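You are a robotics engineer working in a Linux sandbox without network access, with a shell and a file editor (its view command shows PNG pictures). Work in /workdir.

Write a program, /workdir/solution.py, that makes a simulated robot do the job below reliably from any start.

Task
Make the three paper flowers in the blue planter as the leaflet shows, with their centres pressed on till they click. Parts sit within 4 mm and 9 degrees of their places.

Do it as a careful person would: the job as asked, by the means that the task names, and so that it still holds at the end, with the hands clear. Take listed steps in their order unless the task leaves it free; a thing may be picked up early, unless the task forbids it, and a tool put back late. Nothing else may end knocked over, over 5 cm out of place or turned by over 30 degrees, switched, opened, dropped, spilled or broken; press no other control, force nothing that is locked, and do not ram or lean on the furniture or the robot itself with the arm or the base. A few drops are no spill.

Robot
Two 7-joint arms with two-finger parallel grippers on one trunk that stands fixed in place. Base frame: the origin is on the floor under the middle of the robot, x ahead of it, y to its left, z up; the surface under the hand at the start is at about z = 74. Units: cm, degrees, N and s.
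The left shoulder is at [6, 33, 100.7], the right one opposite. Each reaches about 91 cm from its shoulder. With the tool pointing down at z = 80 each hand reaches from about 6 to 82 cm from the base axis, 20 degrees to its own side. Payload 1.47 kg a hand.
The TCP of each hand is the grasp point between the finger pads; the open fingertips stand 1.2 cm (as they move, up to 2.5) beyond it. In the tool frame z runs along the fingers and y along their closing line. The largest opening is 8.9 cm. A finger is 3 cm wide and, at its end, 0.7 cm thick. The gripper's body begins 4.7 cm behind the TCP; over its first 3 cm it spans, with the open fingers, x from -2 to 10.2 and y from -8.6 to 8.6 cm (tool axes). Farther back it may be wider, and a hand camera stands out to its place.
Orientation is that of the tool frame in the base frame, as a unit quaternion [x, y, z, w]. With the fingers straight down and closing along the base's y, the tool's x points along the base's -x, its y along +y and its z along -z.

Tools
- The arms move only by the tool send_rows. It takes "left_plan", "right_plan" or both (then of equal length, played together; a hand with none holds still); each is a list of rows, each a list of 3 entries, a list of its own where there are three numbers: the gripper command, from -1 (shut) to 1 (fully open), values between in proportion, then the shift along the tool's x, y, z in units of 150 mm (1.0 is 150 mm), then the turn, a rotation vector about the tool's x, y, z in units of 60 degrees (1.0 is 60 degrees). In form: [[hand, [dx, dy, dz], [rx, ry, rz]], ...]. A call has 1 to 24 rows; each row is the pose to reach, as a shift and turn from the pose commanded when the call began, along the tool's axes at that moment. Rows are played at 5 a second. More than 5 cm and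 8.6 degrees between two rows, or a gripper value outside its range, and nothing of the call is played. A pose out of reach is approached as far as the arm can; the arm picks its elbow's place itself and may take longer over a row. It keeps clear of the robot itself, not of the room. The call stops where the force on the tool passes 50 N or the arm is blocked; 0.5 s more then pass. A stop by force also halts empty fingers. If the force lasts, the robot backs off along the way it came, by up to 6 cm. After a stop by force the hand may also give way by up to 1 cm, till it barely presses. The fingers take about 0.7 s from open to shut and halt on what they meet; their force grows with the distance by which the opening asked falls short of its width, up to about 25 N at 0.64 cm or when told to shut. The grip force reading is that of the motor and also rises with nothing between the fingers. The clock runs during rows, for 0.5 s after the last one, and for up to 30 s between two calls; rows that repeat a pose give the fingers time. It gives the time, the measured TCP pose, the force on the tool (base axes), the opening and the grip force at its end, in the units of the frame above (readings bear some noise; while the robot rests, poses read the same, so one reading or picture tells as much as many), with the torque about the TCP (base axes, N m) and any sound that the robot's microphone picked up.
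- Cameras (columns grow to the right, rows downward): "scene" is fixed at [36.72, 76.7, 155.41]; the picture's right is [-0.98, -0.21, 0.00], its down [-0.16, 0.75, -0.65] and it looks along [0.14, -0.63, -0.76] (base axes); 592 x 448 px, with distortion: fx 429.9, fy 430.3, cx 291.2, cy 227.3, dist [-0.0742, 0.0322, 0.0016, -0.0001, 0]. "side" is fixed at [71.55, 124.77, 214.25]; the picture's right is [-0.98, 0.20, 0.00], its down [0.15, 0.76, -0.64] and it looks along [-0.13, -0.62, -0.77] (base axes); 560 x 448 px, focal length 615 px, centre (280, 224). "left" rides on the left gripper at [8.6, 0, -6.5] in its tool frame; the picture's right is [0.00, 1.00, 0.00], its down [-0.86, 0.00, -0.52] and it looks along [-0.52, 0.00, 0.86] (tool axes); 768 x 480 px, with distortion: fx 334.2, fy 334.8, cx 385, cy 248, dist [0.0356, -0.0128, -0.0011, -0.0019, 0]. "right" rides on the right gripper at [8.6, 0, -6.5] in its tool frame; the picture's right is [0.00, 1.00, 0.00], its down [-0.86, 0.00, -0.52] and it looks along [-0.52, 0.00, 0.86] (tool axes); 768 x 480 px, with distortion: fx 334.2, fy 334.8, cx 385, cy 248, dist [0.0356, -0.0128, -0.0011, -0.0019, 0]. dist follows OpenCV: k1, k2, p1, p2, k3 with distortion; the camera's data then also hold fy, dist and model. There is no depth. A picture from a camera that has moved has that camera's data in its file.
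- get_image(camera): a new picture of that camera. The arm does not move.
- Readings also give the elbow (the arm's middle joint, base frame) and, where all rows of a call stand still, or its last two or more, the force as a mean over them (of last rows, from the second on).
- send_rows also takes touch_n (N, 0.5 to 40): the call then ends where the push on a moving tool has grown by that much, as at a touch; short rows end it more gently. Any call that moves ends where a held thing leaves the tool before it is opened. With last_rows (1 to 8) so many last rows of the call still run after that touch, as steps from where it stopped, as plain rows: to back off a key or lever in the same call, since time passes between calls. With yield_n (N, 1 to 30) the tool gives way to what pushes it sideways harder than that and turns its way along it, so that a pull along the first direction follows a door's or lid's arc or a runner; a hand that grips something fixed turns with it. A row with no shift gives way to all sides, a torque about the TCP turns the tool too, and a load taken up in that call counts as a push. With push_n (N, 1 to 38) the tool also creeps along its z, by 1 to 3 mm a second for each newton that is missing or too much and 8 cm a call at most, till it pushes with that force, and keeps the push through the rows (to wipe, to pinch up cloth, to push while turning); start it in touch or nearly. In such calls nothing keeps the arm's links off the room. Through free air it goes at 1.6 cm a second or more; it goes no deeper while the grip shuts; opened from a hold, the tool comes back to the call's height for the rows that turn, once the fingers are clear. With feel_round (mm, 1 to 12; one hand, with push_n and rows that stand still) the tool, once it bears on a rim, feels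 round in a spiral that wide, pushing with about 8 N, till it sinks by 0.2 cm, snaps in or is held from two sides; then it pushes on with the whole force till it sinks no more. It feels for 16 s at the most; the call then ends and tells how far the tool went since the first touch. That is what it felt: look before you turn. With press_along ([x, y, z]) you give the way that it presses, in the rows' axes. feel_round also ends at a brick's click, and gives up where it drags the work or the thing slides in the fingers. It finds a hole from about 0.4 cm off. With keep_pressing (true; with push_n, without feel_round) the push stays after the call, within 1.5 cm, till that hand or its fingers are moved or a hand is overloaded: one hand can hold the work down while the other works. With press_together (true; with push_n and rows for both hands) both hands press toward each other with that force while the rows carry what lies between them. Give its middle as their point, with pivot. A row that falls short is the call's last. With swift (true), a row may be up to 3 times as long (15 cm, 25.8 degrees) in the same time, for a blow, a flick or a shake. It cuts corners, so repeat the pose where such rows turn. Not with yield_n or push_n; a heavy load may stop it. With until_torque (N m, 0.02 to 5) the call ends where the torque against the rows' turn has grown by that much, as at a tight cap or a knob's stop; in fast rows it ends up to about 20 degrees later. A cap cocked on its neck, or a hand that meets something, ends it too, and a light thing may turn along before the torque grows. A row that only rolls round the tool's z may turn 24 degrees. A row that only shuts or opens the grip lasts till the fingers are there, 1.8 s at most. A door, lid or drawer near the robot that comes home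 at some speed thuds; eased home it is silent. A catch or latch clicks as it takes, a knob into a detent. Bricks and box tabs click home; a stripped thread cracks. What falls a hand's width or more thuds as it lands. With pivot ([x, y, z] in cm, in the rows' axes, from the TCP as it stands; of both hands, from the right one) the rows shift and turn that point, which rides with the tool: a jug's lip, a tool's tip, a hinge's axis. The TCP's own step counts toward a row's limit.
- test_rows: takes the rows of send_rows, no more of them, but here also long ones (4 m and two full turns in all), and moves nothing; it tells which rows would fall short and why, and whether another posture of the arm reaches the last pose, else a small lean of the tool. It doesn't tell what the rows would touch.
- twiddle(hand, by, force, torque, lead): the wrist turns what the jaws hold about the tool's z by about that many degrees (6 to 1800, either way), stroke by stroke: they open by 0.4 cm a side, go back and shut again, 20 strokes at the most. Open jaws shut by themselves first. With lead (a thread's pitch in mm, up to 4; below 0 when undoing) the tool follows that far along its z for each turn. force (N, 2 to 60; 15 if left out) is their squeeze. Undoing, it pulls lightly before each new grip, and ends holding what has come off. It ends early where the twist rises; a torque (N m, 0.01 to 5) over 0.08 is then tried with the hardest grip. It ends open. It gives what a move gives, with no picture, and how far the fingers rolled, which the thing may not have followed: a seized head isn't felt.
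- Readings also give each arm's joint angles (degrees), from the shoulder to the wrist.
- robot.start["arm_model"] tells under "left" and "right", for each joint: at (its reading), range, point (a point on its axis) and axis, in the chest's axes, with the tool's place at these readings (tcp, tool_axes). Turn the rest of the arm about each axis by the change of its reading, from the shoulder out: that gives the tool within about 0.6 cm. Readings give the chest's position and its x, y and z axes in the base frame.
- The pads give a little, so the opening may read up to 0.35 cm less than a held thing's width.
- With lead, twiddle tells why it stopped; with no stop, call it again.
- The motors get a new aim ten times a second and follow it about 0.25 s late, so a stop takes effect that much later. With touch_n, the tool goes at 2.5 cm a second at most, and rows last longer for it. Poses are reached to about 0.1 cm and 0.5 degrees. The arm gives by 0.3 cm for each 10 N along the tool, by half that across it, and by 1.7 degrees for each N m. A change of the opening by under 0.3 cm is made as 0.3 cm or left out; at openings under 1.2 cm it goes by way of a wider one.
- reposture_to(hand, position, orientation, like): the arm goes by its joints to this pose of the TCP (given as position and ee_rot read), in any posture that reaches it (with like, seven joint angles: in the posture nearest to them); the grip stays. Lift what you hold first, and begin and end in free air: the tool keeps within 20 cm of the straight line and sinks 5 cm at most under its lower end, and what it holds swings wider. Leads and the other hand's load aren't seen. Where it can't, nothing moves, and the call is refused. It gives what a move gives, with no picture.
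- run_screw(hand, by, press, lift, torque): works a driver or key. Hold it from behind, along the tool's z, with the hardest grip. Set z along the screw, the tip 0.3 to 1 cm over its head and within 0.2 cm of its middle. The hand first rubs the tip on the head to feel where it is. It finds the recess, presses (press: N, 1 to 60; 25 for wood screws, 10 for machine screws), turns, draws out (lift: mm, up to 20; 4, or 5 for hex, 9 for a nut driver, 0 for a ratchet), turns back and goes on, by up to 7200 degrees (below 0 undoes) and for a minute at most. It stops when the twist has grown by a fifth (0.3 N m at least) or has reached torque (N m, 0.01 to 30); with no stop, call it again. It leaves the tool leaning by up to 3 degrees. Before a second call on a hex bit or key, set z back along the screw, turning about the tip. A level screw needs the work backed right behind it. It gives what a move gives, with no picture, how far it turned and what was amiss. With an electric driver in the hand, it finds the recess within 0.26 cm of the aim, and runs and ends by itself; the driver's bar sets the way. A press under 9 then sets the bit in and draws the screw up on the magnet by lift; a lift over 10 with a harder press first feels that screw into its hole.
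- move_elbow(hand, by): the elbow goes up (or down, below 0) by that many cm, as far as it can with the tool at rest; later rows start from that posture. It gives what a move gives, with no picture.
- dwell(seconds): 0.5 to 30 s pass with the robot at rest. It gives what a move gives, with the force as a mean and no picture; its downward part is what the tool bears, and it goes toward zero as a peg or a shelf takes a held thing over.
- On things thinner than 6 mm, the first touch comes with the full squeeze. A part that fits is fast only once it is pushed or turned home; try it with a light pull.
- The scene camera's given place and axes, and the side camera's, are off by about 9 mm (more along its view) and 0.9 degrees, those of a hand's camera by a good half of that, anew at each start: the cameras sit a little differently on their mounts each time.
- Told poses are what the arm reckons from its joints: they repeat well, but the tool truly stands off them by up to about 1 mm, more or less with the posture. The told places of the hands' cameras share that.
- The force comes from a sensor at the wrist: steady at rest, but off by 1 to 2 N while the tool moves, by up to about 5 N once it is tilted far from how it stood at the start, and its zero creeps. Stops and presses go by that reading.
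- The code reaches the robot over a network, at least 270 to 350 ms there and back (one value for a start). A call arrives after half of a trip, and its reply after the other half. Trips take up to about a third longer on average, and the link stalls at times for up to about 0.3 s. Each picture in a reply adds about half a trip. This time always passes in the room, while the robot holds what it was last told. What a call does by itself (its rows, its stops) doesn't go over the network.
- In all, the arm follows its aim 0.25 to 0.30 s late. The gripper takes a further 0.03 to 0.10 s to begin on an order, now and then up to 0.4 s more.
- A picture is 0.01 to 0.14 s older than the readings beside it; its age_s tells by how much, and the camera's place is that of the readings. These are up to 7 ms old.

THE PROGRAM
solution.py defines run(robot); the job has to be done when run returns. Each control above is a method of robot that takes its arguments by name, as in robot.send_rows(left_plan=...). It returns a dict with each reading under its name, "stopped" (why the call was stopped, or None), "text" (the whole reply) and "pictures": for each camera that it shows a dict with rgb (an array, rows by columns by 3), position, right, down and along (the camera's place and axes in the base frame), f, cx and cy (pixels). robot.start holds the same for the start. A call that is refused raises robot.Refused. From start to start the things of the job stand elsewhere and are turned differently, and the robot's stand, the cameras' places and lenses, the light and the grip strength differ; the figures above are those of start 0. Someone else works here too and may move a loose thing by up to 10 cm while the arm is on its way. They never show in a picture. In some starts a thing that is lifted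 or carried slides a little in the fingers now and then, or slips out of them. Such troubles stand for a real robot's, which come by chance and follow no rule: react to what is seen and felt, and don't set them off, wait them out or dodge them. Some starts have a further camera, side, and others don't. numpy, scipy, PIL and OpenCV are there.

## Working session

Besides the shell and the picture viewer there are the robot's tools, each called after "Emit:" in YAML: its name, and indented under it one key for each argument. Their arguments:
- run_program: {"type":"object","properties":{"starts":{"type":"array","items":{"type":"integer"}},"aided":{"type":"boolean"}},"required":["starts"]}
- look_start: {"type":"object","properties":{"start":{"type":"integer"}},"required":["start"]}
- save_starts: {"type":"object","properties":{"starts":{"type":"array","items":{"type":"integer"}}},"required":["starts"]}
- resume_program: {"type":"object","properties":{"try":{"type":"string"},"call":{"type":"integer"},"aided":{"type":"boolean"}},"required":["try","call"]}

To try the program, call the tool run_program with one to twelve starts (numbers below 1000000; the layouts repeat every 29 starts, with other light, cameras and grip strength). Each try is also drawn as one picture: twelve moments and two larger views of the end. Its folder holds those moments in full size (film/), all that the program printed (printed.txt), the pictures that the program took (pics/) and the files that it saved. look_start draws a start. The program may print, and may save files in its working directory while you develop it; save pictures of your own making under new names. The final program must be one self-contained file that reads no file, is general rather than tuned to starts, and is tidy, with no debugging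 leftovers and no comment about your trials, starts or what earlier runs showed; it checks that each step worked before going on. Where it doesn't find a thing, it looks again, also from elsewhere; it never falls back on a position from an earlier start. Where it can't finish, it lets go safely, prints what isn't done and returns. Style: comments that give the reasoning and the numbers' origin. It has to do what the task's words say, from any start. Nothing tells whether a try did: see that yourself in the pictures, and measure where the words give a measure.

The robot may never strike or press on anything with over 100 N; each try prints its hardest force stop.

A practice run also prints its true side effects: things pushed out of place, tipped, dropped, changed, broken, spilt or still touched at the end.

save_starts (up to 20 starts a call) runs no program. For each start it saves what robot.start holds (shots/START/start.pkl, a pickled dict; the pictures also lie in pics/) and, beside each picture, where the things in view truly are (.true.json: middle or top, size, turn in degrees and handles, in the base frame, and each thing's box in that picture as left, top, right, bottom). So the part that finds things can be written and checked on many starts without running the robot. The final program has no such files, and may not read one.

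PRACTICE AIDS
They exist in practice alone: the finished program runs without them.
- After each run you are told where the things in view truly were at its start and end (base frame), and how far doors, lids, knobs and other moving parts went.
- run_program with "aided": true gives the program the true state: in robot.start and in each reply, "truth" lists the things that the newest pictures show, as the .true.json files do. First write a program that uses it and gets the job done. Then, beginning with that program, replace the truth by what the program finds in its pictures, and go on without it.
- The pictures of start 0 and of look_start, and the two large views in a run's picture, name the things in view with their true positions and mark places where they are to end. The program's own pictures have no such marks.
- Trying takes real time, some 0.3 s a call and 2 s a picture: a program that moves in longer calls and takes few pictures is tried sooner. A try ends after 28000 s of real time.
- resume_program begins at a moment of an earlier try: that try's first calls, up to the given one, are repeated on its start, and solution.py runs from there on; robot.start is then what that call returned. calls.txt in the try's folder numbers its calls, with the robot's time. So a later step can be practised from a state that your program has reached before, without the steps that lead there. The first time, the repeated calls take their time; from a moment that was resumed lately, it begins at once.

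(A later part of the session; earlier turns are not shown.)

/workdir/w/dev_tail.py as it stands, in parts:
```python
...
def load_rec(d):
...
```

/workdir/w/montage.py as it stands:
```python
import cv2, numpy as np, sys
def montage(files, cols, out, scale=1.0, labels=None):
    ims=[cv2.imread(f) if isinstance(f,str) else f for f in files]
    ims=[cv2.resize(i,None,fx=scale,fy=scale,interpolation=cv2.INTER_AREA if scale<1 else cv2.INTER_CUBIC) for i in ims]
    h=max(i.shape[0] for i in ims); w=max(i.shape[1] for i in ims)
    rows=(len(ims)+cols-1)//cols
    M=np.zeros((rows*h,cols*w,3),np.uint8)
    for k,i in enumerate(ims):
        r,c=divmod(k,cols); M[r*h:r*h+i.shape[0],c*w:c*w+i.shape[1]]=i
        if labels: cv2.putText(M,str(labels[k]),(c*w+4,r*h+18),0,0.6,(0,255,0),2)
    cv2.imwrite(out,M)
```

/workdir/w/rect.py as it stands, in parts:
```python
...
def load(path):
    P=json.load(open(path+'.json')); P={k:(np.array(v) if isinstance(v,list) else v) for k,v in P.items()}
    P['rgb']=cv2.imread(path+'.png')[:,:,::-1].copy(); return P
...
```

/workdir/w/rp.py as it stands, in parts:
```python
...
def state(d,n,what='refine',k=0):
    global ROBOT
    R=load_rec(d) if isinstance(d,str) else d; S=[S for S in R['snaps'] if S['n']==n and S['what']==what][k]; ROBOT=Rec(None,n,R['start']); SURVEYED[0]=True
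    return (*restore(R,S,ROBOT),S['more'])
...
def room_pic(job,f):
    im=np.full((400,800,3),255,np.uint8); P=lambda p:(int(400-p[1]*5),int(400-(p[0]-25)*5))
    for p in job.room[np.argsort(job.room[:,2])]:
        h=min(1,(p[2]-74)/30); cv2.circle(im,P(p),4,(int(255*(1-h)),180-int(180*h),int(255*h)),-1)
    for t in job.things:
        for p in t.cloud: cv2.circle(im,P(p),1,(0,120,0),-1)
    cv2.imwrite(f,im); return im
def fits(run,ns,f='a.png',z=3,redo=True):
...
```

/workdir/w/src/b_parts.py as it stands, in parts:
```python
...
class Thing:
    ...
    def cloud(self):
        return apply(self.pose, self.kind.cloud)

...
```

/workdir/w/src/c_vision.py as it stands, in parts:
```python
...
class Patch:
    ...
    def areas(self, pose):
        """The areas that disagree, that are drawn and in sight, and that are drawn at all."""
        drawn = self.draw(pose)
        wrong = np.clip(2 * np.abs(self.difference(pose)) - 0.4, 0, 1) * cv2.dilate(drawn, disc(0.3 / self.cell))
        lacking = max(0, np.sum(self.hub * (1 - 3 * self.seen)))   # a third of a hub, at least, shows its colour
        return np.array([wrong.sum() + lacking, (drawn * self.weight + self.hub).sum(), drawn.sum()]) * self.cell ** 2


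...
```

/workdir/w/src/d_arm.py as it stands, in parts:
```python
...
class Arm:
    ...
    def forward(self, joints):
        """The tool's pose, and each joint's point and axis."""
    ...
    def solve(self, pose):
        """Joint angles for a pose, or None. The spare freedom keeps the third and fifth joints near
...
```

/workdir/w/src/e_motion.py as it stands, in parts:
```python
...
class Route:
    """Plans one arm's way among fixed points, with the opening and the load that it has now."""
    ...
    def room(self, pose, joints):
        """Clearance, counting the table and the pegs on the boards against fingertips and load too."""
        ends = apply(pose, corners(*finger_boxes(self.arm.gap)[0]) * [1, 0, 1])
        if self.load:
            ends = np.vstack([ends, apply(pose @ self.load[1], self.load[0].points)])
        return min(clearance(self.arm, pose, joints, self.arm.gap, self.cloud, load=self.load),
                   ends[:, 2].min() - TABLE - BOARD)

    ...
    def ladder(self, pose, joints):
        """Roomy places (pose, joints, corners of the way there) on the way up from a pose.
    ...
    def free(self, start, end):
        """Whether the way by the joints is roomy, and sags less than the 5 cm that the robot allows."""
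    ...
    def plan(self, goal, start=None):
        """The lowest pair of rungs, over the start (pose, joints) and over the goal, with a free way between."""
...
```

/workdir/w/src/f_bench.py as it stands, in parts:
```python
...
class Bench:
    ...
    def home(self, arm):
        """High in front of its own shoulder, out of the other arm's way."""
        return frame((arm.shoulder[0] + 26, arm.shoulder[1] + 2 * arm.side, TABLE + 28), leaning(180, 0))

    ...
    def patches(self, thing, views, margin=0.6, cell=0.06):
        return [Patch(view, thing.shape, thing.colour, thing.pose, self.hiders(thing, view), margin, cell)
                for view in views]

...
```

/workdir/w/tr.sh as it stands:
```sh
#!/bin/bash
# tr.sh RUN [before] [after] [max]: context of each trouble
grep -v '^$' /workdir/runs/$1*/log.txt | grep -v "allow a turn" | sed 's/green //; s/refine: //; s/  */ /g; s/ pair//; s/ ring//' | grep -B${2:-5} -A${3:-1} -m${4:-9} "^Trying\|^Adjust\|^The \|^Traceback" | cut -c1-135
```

```bash
cd /workdir/w; cat src/c_vision.py; cat rp.py; cat d1.py
```

```text
# ---------------------------------------------------------------- vision

CAMERA_IN_TOOL = rigid(frame((8.6, 0, -6.5), np.array([[0, 1, 0], [-0.8562, 0, -0.5166], [-0.5166, 0, 0.8562]]).T))

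# Colours as (log R/G, log B/G) less those of the table in the same camera, which takes out shade
# and colour cast. Wood has several: the table, its dark grain, its glare, and the boards.
COLOURS = {"wood": [(0.0, 0.0), (0.04, -0.07), (-0.05, 0.08), (-0.10, -0.01)],
           "white": [(-0.21, 0.22)], "blue": [(-0.39, 0.39)], "pink": [(0.33, 0.46)],
           "purple": [(0.03, 0.71)], "orange": [(0.19, -0.29), (0.26, -0.45)],
           "yellow": [(-0.06, -0.63), (0.05, -0.6), (0.05, -0.42)], "green": [(-0.57, -0.27), (-0.48, -0.33)]}
# Glare pales these colours. The paler tones count only where they are much brighter than the table.
GLARE = {"white": [(-0.28, 0.3)], "yellow": [(-0.14, -0.45), (-0.22, -0.3)]}
NAMES = list(COLOURS)
# Petals tint their own shadow, and the planter's sides are as blue as its top. These are told
# from the thing by being darker than the brightest of it nearby, by this much (log).
SHADOW = {"pink": 0.7, "orange": 0.7, "purple": 0.7, "blue": 0.5}


def chroma(rgb):
    """Per pixel: log R/G, log B/G, log G, and by how much overexposure may have cut the first."""
    r, g, b = np.moveaxis(np.log(rgb.astype(np.float32) + 4), -1, 0)
    return np.stack([r - g, b - g, g, np.float32(0.2) * (rgb[..., 0] > 248)], -1)


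def colour_distances(tones):
    slack = tones[..., 3] / 2
    red, blue, dim = tones[..., 0] + slack, tones[..., 1], np.maximum(0.45 - tones[..., 2], 0) ** 2

    def squared_distance(a, b):
        return np.maximum(np.abs(red - a) - slack, 0) ** 2 + (blue - b) ** 2

    return np.sqrt([np.min([squared_distance(*tone) for tone in COLOURS[name]]
                           + [squared_distance(*tone) + dim for tone in GLARE.get(name, ())], axis=0) for name in NAMES])


def likeness(tones, colour, cell):
    """From 0 to 1: whether each pixel is nearer to this colour than to any other."""
    distances, own = colour_distances(tones), NAMES.index(colour)
    labels = distances.argmin(0)
    # Blends at an edge pass through third colours, so only those that fill some area are rivals.
    rivals = [i for i in range(len(NAMES)) if i != own
              and (NAMES[i] == "wood" or cv2.erode((labels == i).astype(np.uint8), disc(0.25 / cell)).any())]
    lead = distances[rivals].min(0) - distances[own] + 0.12 * (colour == "green")   # blur eats into dark green
    like = np.clip(0.5 + lead / 0.12, 0, 1)
    if colour in SHADOW:
        nearby = np.ones((int(1.0 / cell) | 1,) * 2, np.uint8)
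        brightest = cv2.dilate(np.where(like > 0.9, tones[..., 2], -9).astype(np.float32), nearby)
        like *= np.clip(0.5 + (tones[..., 2] - brightest + SHADOW[colour]) / 0.3, 0, 1)
    if colour == "yellow":   # a centre's bore shows as a dark spot within the yellow
        light = np.where(like > 0.5, tones[..., 2], -3).astype(np.float32)
        like *= np.clip((tones[..., 2] - cv2.morphologyEx(light, cv2.MORPH_CLOSE, disc(0.45 / cell)) + 0.6) / 0.35, 0, 1)
    return like.astype(np.float32)


def disc(radius):
    return cv2.getStructuringElement(cv2.MORPH_ELLIPSE, (2 * round(radius) + 1,) * 2)


def paint(canvas, kind, pixels, value=255):
    """Fill a shape's silhouette, given the pixels of its points."""
    for i, outline in enumerate(np.split(np.round(pixels * 8).astype(np.int32), kind.cuts)):
        cv2.fillPoly(canvas, [cv2.convexHull(outline) if i < kind.solids else outline], value, shift=3)


class View:
    """A picture of a hand camera, with the state of that hand when it was taken."""

    def __init__(self, picture, arm):
        self.arm, self.rgb, self.gap = arm, picture["rgb"], arm.gap
        axes = np.column_stack([picture[name] for name in ("right", "down", "along")])
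        self.told = rigid(frame(picture["position"], axes))
        self.focal = np.array([picture["f"], picture.get("fy", picture["f"])])
        self.centre = np.array([picture["cx"], picture["cy"]])
        self.lens = np.array(picture.get("dist", np.zeros(5)), float)
        self.size = np.array(self.rgb.shape[1::-1])
        self.load, self.hold = arm.load, arm.hold

    @property
    def camera(self):
        return shifted(self.told @ self.arm.mount, self.arm.offset)

    @property
    def tool(self):
        return shifted(self.told @ inverse(CAMERA_IN_TOOL), self.arm.offset)

    def imagined(self, tool):
        """The same camera with the tool at another pose, to tell what it would have in sight there."""
        view = copy.copy(self)
        view.told = shifted(tool, -self.arm.offset) @ CAMERA_IN_TOOL
        view.gap, view.load, view.hold = self.arm.gap, self.arm.load, self.arm.hold
        return view

    def labels(self):
        tones = chroma(cv2.GaussianBlur(self.rgb, (0, 0), 0.8)) - self.arm.table_colour
        return colour_distances(tones).argmin(0).astype(np.uint8)

    def bare(self):
        """Where the picture shows a stretch of wood, rather than a speck of brown in something else."""
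        wood = (self.labels == NAMES.index("wood")) & (chroma(self.rgb)[..., 2] > self.arm.table_colour[2] - 1.1)
        return cv2.erode(cv2.morphologyEx(wood.astype(np.uint8), cv2.MORPH_OPEN, disc(9)), disc(2)) * self.unhidden()

    def distort(self, flat):
        """Pixels of points on the camera's plane z = 1. The lens model holds only within the picture."""
        k1, k2, p1, p2, k3 = self.lens
        x, y = flat[..., 0], flat[..., 1]
        r2 = np.minimum(x * x + y * y, 2.2)
        radial = 1 + r2 * (k1 + r2 * (k2 + r2 * k3))
        bent = np.stack([x * radial + 2 * p1 * x * y + p2 * (r2 + 2 * x * x),
                         y * radial + 2 * p2 * x * y + p1 * (r2 + 2 * y * y)], -1)
        return bent * self.focal + self.centre

    def project(self, points):
        local = apply(inverse(self.camera), points)
        return self.distort(np.clip(local[..., :2] / np.maximum(local[..., 2:], 0.1), -9, 9))

    def sample(self, image, pixels, blend=cv2.INTER_LINEAR):
        return cv2.remap(image, pixels.astype(np.float32), None, blend)

    def unhidden(self, shapes=()):
        """1 where neither the fingers nor these shapes (kind, pose) are, with 5 pixels to spare."""
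        fingers = Kind("fingers", [corners(*box) * [1, side, 1] for box in finger_boxes(self.gap)[:4] for side in (1, -1)])
        canvas = np.zeros(self.rgb.shape[:2], np.uint8)
        for kind, pose in [(fingers, self.tool), *shapes]:
            paint(canvas, kind, self.project(apply(pose, kind.points)))
        canvas[[0, -1]] = canvas[:, [0, -1]] = 255
        return (cv2.dilate(canvas, disc(5)) == 0).astype(np.uint8)


class Patch:
    """An undistorted cut-out round a shape, with cells of a given size at the shape's distance.
    It holds how much each cell looks like the shape, to be compared with the drawn silhouette."""

    def __init__(self, view, shape, colour, pose, hidden=(), margin=0.6, cell=0.06):
        self.view, self.shape, self.cell, self.back = view, shape, cell, inverse(view.camera)
        local = apply(self.back @ pose, shape.points)
        self.scale = max(local[:, 2].mean(), 5.0) / cell
        flat = local[:, :2] / np.maximum(local[:, 2:], 2.0) * self.scale
        edge = view.size / 2 / view.focal * self.scale
        self.corner = np.floor(np.clip(flat.min(0) - margin / cell, -edge, edge))
        far = np.clip(flat.max(0) + margin / cell, -edge, edge)
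        self.width, self.height = np.maximum(far - self.corner, 2).astype(int)
        cells = grid(np.arange(self.height), np.arange(self.width))[..., ::-1]
        pixels = view.distort((cells + self.corner) / self.scale)
        smooth = cv2.GaussianBlur(view.rgb, (0, 0), max(0.6, 0.4 * view.focal[0] / self.scale))
        self.tones = chroma(view.sample(smooth, pixels)) - view.arm.table_colour
        self.weight = view.sample(view.unhidden(hidden), pixels).astype(np.float32)
        self.seen = likeness(self.tones, colour, cell) if colour else None
        self.hub = self.weight * self.draw(pose, shape.core) if shape.core else 0 * self.weight
        self.weight -= self.hub

    def cells(self, pose, points):
        local = apply(self.back @ pose, points)
        return local[:, :2] / np.maximum(local[:, 2:], 1.0) * self.scale - self.corner

    def draw(self, pose, shape=None):
        """A silhouette, drawn three times as fine for soft edges."""
        shape = shape or self.shape
        canvas = np.zeros((3 * self.height, 3 * self.width), np.uint8)
        paint(canvas, shape, 3 * self.cells(pose, shape.points) + 1)
        if shape.blank and (inverse(self.back @ pose)[2, 3] - shape.blank.middle[2]) * shape.blank_side > 0:
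            paint(canvas, shape.blank, 3 * self.cells(pose, shape.blank.points) + 1, 0)
        return cv2.resize(canvas, (self.width, self.height), interpolation=cv2.INTER_AREA) / np.float32(255)

    def difference(self, pose):
        """Drawn less seen. Blur moves all colour edges in or out a little, so an even rim is taken off."""
        drawn = self.draw(pose)
        wrong, rim = (cv2.GaussianBlur(image * self.weight, (0, 0), 1.3) for image in
                      (drawn - self.seen, cv2.morphologyEx(drawn, cv2.MORPH_GRADIENT, disc(1))))
        return wrong - rim * np.clip(np.vdot(wrong, rim) / (np.vdot(rim, rim) + 1), -0.6, 0.6)

    def areas(self, pose):
        """The areas that disagree, that are drawn and in sight, and that are drawn at all."""
        drawn = self.draw(pose)
        wrong = np.clip(2 * np.abs(self.difference(pose)) - 0.4, 0, 1) * cv2.dilate(drawn, disc(0.3 / self.cell))
        lacking = max(0, np.sum(self.hub * (1 - 3 * self.seen)))   # a third of a hub, at least, shows its colour
        return np.array([wrong.sum() + lacking, (drawn * self.weight + self.hub).sum(), drawn.sum()]) * self.cell ** 2


def misfit(patches, pose):
    """The share of the visible silhouette that disagrees with the pictures; 1 if little is visible."""
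    wrong, visible, drawn = sum(patch.areas(pose) for patch in patches)
    return wrong / visible if visible > 0.1 * drawn + 0.5 else 1.0


def fit(patches, kind, expected, spread, start=None, joint=None, rounds=10):
    """The pose whose silhouettes agree best with the patches (Gauss-Newton), and its cost. spread says how
    far off the expected pose may be, along and about the axes of joint: the shape's middle, unless given."""
    joint = expected @ frame(kind.middle) if joint is None else joint
    rest = inverse(joint) @ expected

    def posed(change):
        return joint @ frame(change[:3], rotation(change[3:])) @ rest

    def residual(change):
        # Scaled so that 10 cm of outline that lie 0.2 mm off count about as much as one spread.
        pose = posed(change)
        return np.concatenate([patch.difference(pose).ravel() * 30 * patch.cell for patch in patches] + [change / spread])

    offset = np.eye(4) if start is None else inverse(joint) @ start @ inverse(rest)
    change = np.r_[offset[:3, 3], turn_of(offset)]
    lever = max(1.5, kind.span, kind.height / 2)
    probes = 0.7 * patches[0].cell * np.r_[np.ones(3), np.full(3, np.degrees(1 / lever))]
    now = residual(change)
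    for _ in range(rounds):
        jacobian = np.column_stack([(residual(change + probe) - residual(change - probe)) / (2 * probe.sum())
                                    for probe in np.diag(probes)])
        step = -np.linalg.solve(jacobian.T @ jacobian, jacobian.T @ now)
        after, step = min(((residual(change + step * gain), step * gain) for gain in (0.4, 1.0, 2.5)),
                          key=lambda trial: norm(trial[0]))
        if norm(after) > norm(now):
            break
        now, change = after, change + step
        if np.abs(step / probes).max() < 0.1:
            break
    return rigid(posed(change)), float(now @ now)


class Map:
    """The share of the views that show each colour at the cells of a level plane."""
    CELL = 0.3
    XY = grid(np.arange(26, 104, CELL), np.arange(-78, 78, CELL))

    def __init__(self, views, z, shapes=()):
        points = np.dstack([self.XY, np.full(self.XY.shape[:2], z)])
        self.votes = np.zeros((len(NAMES), *self.XY.shape[:2]), np.float32)
        for view in views:
            pixels = view.project(points)
            load = [(view.load.kind, view.tool @ view.hold)] if view.load else []
            labels = view.sample((view.labels + 1) * view.unhidden([*shapes, *load]), pixels, cv2.INTER_NEAREST)
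            self.votes += labels == np.arange(1, len(NAMES) + 1)[:, None, None]
        self.count = self.votes.sum(0)

    def share(self, colour):
        return self.votes[NAMES.index(colour)] / np.maximum(self.count, 1)

    @classmethod
    def bare(cls, views, z):
        """The cells at this height through which some view sees wood."""
        points = np.dstack([cls.XY, np.full(cls.XY.shape[:2], z)])
        return np.any([view.sample(view.bare, view.project(points), cv2.INTER_NEAREST) for view in views], axis=0)

    @classmethod
    def footprint(cls, kind, pose, grow=0.0):
        canvas = np.zeros(cls.XY.shape[:2], np.uint8)
        paint(canvas, kind, (apply(pose, kind.points)[:, 1::-1] - cls.XY[0, 0, ::-1]) / cls.CELL)
        return cv2.dilate(canvas, disc(grow / cls.CELL)) > 0

    @classmethod
    def matches(cls, share, kind, least, most):
        """Poses at which the shape's top view is full of the colour and a band round it is not."""
        size = int((kind.span + 2.0) / cls.CELL)
        yaws = np.arange(0, 360 / kind.folds, 60 / kind.span) if kind.folds else [0.0]
        scores = []
        for yaw in yaws:
            inside = np.zeros((2 * size + 1,) * 2, np.uint8)
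            paint(inside, kind, apply(spin(yaw), kind.points)[:, 1::-1] / cls.CELL + size)
            band = cv2.dilate(inside, disc(1.8 / cls.CELL)) - cv2.dilate(inside, disc(0.3 / cls.CELL))
            scores.append(cv2.filter2D(share, -1, inside / inside.sum() - band / band.sum()))
        best, which = np.max(scores, axis=0), np.argmax(scores, axis=0)
        for _ in range(most):
            cell = np.unravel_index(best.argmax(), best.shape)
            if best[cell] < least:
                return
            yield frame((*cls.XY[cell], TABLE)) @ spin(yaws[which[cell]])
            best[norm(cls.XY - cls.XY[cell], axis=-1) < max(2.0, 0.9 * kind.span)] = 0


def find_hole(view, point):
    """The middle of the planter's dark hole near this point, on the level of the point; or None."""
    cell, size = 0.05, 44
    cells = grid(*[np.arange(-size, size + 1) * cell] * 2)
    pixels = view.project(point + np.dstack([cells, np.zeros(cells.shape[:2])]))
    load = [(view.load.kind, view.tool @ view.hold)] if view.load else []
    unhidden = view.sample(view.unhidden(load), pixels) > 0
    blue = view.sample(view.rgb[..., 2].astype(np.float32), pixels)
    depth = blue / np.maximum(cv2.morphologyEx(cv2.blur(blue, (3, 3)), cv2.MORPH_CLOSE, disc(0.9 / cell)), 1)
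    blobs, count = ndimage.label((depth < 0.62) & unhidden)
    for blob in (blobs == i + 1 for i in range(count)):
        if not 0.8 < blob.sum() * cell ** 2 < 1.5:   # the holes are 1.2 cm across
            continue
        middle = cells[blob].mean(0)
        radius = norm(cells - middle, axis=-1)
        around = (radius > 0.8) & (radius < 1.0)
        on_top = view.sample(view.labels, pixels, cv2.INTER_NEAREST)[around] == NAMES.index("blue")
        if radius[blob].max() < 0.75 and unhidden[radius < 0.8].all() and on_top.mean() > 0.6:
            dark = np.clip((0.85 - depth) / 0.3, 0, 1) * (radius < 0.8)
            return point + np.r_[np.tensordot(dark, cells, 2) / dark.sum(), 0]
    return None


# offline replay: python rp.py RUN [upto] ; leaves JOB, ROBOT
import sys; sys.path.insert(0,"/workdir/w")
exec(''.join(open(f).read() for f in sorted(__import__('glob').glob('/workdir/w/src/*.py')))+open('/workdir/w/dev_tail.py').read())
from montage import montage
def show(p,pose,z=3):
    im=np.exp(p.tones+p.view.arm.table_colour)[...,:3]; g=im[...,2]; im=np.stack([im[...,1]*g,g,im[...,0]*g],-1)-4
    im=255*(np.clip(im,0,255)/255)**0.7*(0.45+0.55*p.weight[...,None])
    im=cv2.resize(im.astype(np.uint8),None,fx=z,fy=z,interpolation=cv2.INTER_CUBIC)
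    for a,c in((p.seen,(255,255,0)),(p.draw(pose),(0,0,255))):
        m=(cv2.resize(a,None,fx=z,fy=z,interpolation=cv2.INTER_LINEAR)>0.5).astype(np.uint8)
        cv2.drawContours(im,cv2.findContours(m,cv2.RETR_LIST,cv2.CHAIN_APPROX_NONE)[0],-1,c,1)
    return im
def state(d,n,what='refine',k=0):
    global ROBOT
    R=load_rec(d) if isinstance(d,str) else d; S=[S for S in R['snaps'] if S['n']==n and S['what']==what][k]; ROBOT=Rec(None,n,R['start']); SURVEYED[0]=True
    return (*restore(R,S,ROBOT),S['more'])
def calls(d,a,b):
    R=load_rec(d)
    for i,(n,kw,r) in [(i,x) for i,x in enumerate(R['log'],1+R.get('n0',0)) if a<=i<=b]:
        h=kw.get('hand') or kw.get('camera') or ('left' if 'left_plan' in kw else 'right')
        o={k:(np.round(v,1).tolist() if not isinstance(v,str) else v) for k,v in kw.items() if not k.endswith('_plan') and k!='hand'}
        if isinstance(r,str): print(i,n,h,o,'REFUSED',r[:300])
        elif n=='get_image': print(i,n,os.path.basename(r['pictures'][h]['file']))
        else: print(i,n,h,len(kw.get(h+'_plan',[])),{k:v for k,v in o.items() if k not in('position','orientation')},r[h+'_position'],'J',np.round(r[h+'_joint angles']).astype(int).tolist(),'F',r[h+'_force'],'gap',r[h+'_finger_gap'],(r['stopped'] or '')[:18],r.get('heard',''))
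def room_pic(job,f):
    im=np.full((400,800,3),255,np.uint8); P=lambda p:(int(400-p[1]*5),int(400-(p[0]-25)*5))
    for p in job.room[np.argsort(job.room[:,2])]:
        h=min(1,(p[2]-74)/30); cv2.circle(im,P(p),4,(int(255*(1-h)),180-int(180*h),int(255*h)),-1)
    for t in job.things:
        for p in t.cloud: cv2.circle(im,P(p),1,(0,120,0),-1)
    cv2.imwrite(f,im); return im
def fits(run,ns,f='a.png',z=3,redo=True):
    R=load_rec(run); ims=[]
    for n in ns:
        job,t,v,m=state(R,n)
        if redo: job.refine(t,v,m['spread'],m['joint'])
        ims+=[show(p,t.pose,z) for p in job.patches(t,v)]
    H=max(i.shape[0] for i in ims); W=max(i.shape[1] for i in ims); c=min(4,len(ims)); ims+= [ims[0]*0]*(-len(ims)%c)
    ims=[np.pad(i,((0,H-i.shape[0]),(0,W-i.shape[1]),(0,0))) for i in ims]
    cv2.imwrite(f,np.vstack([np.hstack(ims[i:i+c]) for i in range(0,len(ims),c)]))
exec(open('rp.py').read())
R=load_rec('029_start10'); calls('029_start10',260,268)
job,t,v,m=state(R,268,'refine'); arm=job.arms[0]
route=Route(arm,job.cloud(arm,parked=False))
print('room',route.room(arm.pose,arm.joints), arm.solve(arm.pose))
L=route.ladder(arm.pose,arm.joints); print([(r[0][:3,3].round(1),r[1].round()) for r in L])
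h=job.home(arm); H=route.ladder(h,arm.solve(h)); print(len(H))
for up in (3,6,9): print(up,arm.solve(shifted(arm.pose,UP*up)))
room_pic(job,'a.png')
for a in (L[0],L[-1]):
  for part in np.linspace(0,1,9):
    j=a[1]+(H[0][1]-a[1])*part; p=arm.forward(j)[0]
    ch=links(*arm.forward(j)); d=[min(norm(route.cloud-c,axis=1)) for c in list(ch)+[p[:3,3]]]
    k=np.argmin(d); c=(list(ch)+[p[:3,3]])[k]
    print(round(part,2),p[:3,3].round(),round(route.room(p,j),1),k,route.cloud[np.argmin(norm(route.cloud-c,axis=1))].round())
print(route.plan(h) is None, norm(job.arms[1].pose-job.home(job.arms[1])))
```

```bash
cd /workdir/w; cp -r src src_bak4; cat > d1.py <<'E'
exec(open('rp.py').read())
R=load_rec('029_start10')
job,t,v,m=state(R,268,'refine'); arm=job.arms[0]
route=Route(arm,job.cloud(arm,parked=False))
L=route.ladder(arm.pose,arm.joints); print([(r[0][:3,3].round(1),round(route.room(r[0],r[1]),1)) for r in L])
h=job.home(arm); H=route.ladder(h,arm.solve(h)); print([(r[0][:3,3].round(1)) for r in H])
a=L[-1]
for e in (H[0],H[-1]):
  out=[]
  for part in np.linspace(0,1,21):
    j=a[1]+(e[1]-a[1])*part; p=arm.forward(j)[0]
    out.append((int(p[2,3]),round(float(route.room(p,j)),1)))
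  print(out, route.free(a,e))
print(route.plan(h) is None)
room_pic(job,'a.png')
E
python d1.py; ./tr.sh 029_start10 6 3 3
```

```text
[(array([ 83.5, -28.6,  92.1]), np.float64(2.9)), (array([ 83.5, -28.6,  95.1]), np.float64(3.1)), (array([ 83.5, -28.6,  98.1]), np.float64(3.1)), (array([ 83.5, -28.6, 101.1]), np.float64(3.1)), (array([ 83.5, -28.6, 104.1]), np.float64(3.2)), (array([ 83.5, -28.6, 107.1]), np.float64(3.3))]
[array([ 32., -35., 102.]), array([ 32., -35., 105.]), array([ 32., -35., 108.]), array([ 32., -35., 111.]), array([ 32., -35., 114.]), array([ 32., -35., 117.]), array([ 32., -35., 120.]), array([ 32., -35., 123.]), array([ 32., -35., 126.]), array([ 32., -35., 129.])]
[(107, 3.3), (107, 3.1), (108, 3.2), (109, 3.0), (109, 2.5), (110, 2.9), (110, 3.9), (110, 5.6), (110, 7.5), (110, 9.9), (110, 16.3), (110, 16.0), (109, 15.7), (109, 15.5), (108, 15.2), (107, 15.1), (106, 15.0), (105, 15.0), (104, 15.3), (103, 15.2), (101, 15.1)] False
[(107, 3.3), (108, 2.9), (110, 2.7), (112, 2.5), (113, 1.6), (115, 1.6), (116, 2.2), (118, 3.8), (119, 5.4), (120, 7.1), (121, 9.2), (122, 16.9), (123, 16.7), (124, 16.7), (125, 16.7), (126, 16.7), (127, 16.9), (127, 17.1), (128, 17.4), (128, 17.7), (128, 18.2)] False
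True
[216] check_hold: waist [-1.29 0.01 2.45] lean -37.9 roll 0.0 gap 1.75
[220] slide: gone 3.19/8.35 F [ 0.3 -0.6 1.4]
[224] slide: gone 4.19/8.35 F [ 0. -0.5 -0.2]
[230] 2v leaf [51.83 15.78 80.34] y100 t1 mf 0.00 | err [ 0.03 0.19 -0.16] yaw 0 tilt 0
[230] 2v leaf [51.85 15.79 80.38] y100 t1 mf 0.00 | err [ 0.04 0.19 -0.12] yaw 0 tilt 0
[230] inspect: leaf errors [ -0.11 0.28 -16.01] clock 437.2 cpu 50
Adjusting leaf [ -0.11 0.28 -16.01]
[235] 2v leaf [51.86 15.79 80.37] y101 t1 mf 0.00 | err [ 0.04 0.2 -0.13] yaw 1 tilt 0
[235] inspect: leaf errors [ -0.08 0.29 -15.85] clock 444.2 cpu 51
[239] 1v leaf [51.86 15.79 80.38] y100 t1 mf 0.00 | err [ 0.05 0.2 -0.12] yaw 0 tilt 0
--
[260] 2v leaf [ 84.08 -28.74 73.88] y12 t0 mf 0.00 | err [ 0.08 -0.04 -0.12] yaw -0 tilt 0
[260] choose: leaf [ 84. -29.] cost 9.9 right (165, -38) False
[262] 1v leaf [ 84.05 -28.78 73.89] y12 t0 mf 0.00 | err [ 0.05 -0.07 -0.11] yaw -0 tilt 0
[266] take: gap 1.68 above plan -0.00 F [ 0. -0.7 1.4]
[268] 1v leaf [ 84.09 -28.75 76.91] y5 t0 mf 0.00 | err [ 0.09 -0.06 -0.09] yaw -1 tilt 1
[268] check_hold: waist [-1.02 0.04 2.27] lean -37.8 roll -0.0 gap 1.68
Trying again: no way home for the right arm.
Trying again: no way home for the right arm.
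Trying again: no way home for the right arm.
Trying again: no way home for the right arm.
Trying again: no way home for the right arm.
```

View /workdir/w/a.png

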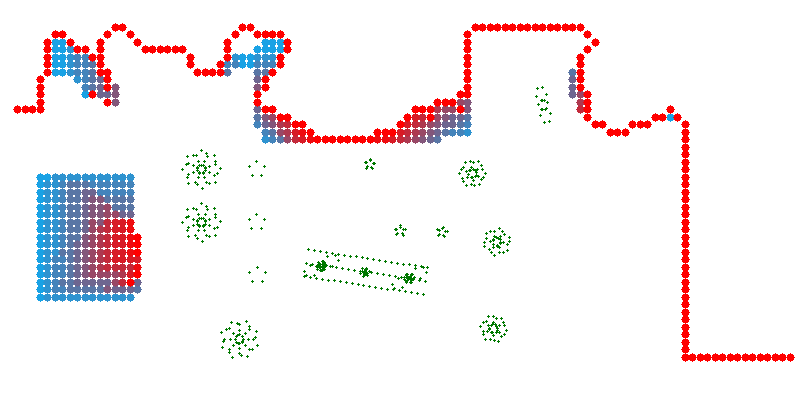

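```bash
cd /workdir; ls runs/029_start10 runs/029_start10/film | head -30; ls shots | tr '\n' ' '; python - <<'E'
import json,glob
f=glob.glob('/workdir/shots/10/pics/*scene*.true.json') or glob.glob('/workdir/shots/10/*/*scene*.true.json')
print(f)
d=json.load(open(f[0]))
d=d if isinstance(d,list) else d.get('things',d)
for t in d:
    if not any(k in t['name'] for k in ('ring','leaf pair','centre','stem')): print(t)
E
```

```text
runs/029_start10:
calls.txt
film
film.png
log.txt
pics
printed.txt
rec.pkl
solution.py

runs/029_start10/film:
00_0s.png
01_25s.png
02_50s.png
03_70s.png
04_98s.png
05_143s.png
06_179s.png
07_228s.png
08_285s.png
09_340s.png
10_423s.png
11_503s.png
0 1 10 11 12 13 14 15 16 17 18 19 2 20 21 22 23 24 25 26 27 28 3 4 5 6 7 8 9 ['/workdir/shots/10/pics/000_scene.true.json']
{'name': 'flower planter', 'centre': [50.5, 6.8, 76.3], 'size': [24.0, 5.4, 4.7], 'yaw': -99.0, 'tilt': 0, 'foot_top_z': [74.0, 78.7], 'box': [267, 199, 341, 294]}
```

```bash
cd /workdir; python - <<'E'
import cv2,numpy as np
ims=[cv2.imread(f'shots/{i}/pics/000_scene.png') for i in (10,2,12,13,14,15)]
cv2.imwrite('w/a.png',np.vstack([np.hstack(ims[:3]),np.hstack(ims[3:])]))
E
```

```text
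(no output)
```

View /workdir/w/a.png

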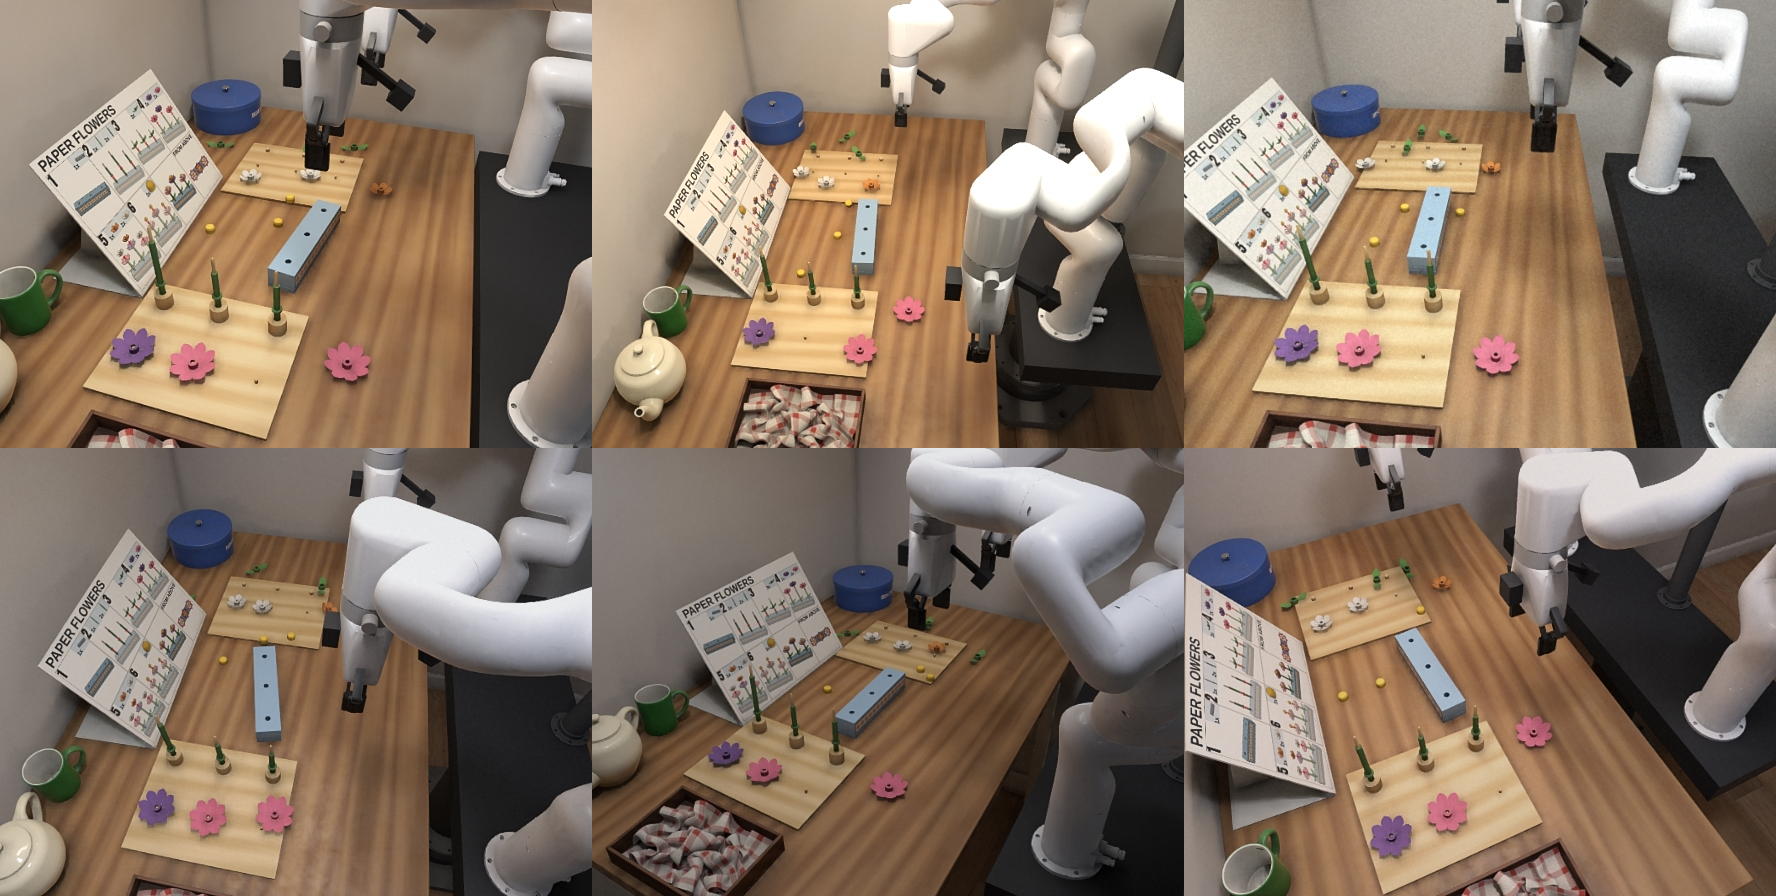

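```bash
cd /workdir/w; ./tr.sh 029_start0 5 2 1; python - <<'E'
exec(open('rp.py').read())
R=load_rec('029_start0')
import re
n=[int(re.match(r'\[(\d+)\]',l).group(1)) for l in open('/workdir/runs/029_start0/log.txt') if 'FAILED' in l and 'stem' in l][0]
print(n); fits('029_start0',[n])
job,t,v,m=state(R,n)
print([p.areas(t.pose) for p in job.patches(t,v)])
E
```

```text
[255] 2v short stem [58.3 4.34 75.31] y16 t0 mf 0.01 | err [ 0.09 -0.13 0.11] yaw 0 tilt 0
[255] find_way_in: entry [58.29 4.41 88.8 ] less hole [ 0.12 -0. ] axis [-0. 0. 1.]
[261] 2v leaf [ 66.29 -33.49 73.95] y154 t1 mf 0.00 | err [-0.02 -0.08 -0.05] yaw -0 tilt 0
[261] choose: leaf [ 66. -33.] cost 5.6 right (150, -38) True
[263] 1v FAILED leaf [ 66.29 -33.49 73.95] y154 t1 mf 0.92 | err [ 1.78 7.22 -0.05] yaw -1 tilt 0
Trying again: the leaf is no longer where it was.
[263] choose: leaf [ 66. -33.] cost 6.3 right (120, -38) True
[268] 2v short stem [58.2 4.37 75.23] y13 t0 mf 0.01 | err [ 0.05 -0.11 0.03] yaw 0 tilt 0
389
[389] refine: 2v FAILED green short stem  [55.52 21.81 75.2 ] y-2 t0 mf 1.00 | err [ 0.02 -0.09  0.  ] yaw 0 tilt 0
[array([0.02, 0.44, 4.21], dtype=float32), array([0.  , 0.67, 4.5 ], dtype=float32)]
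```

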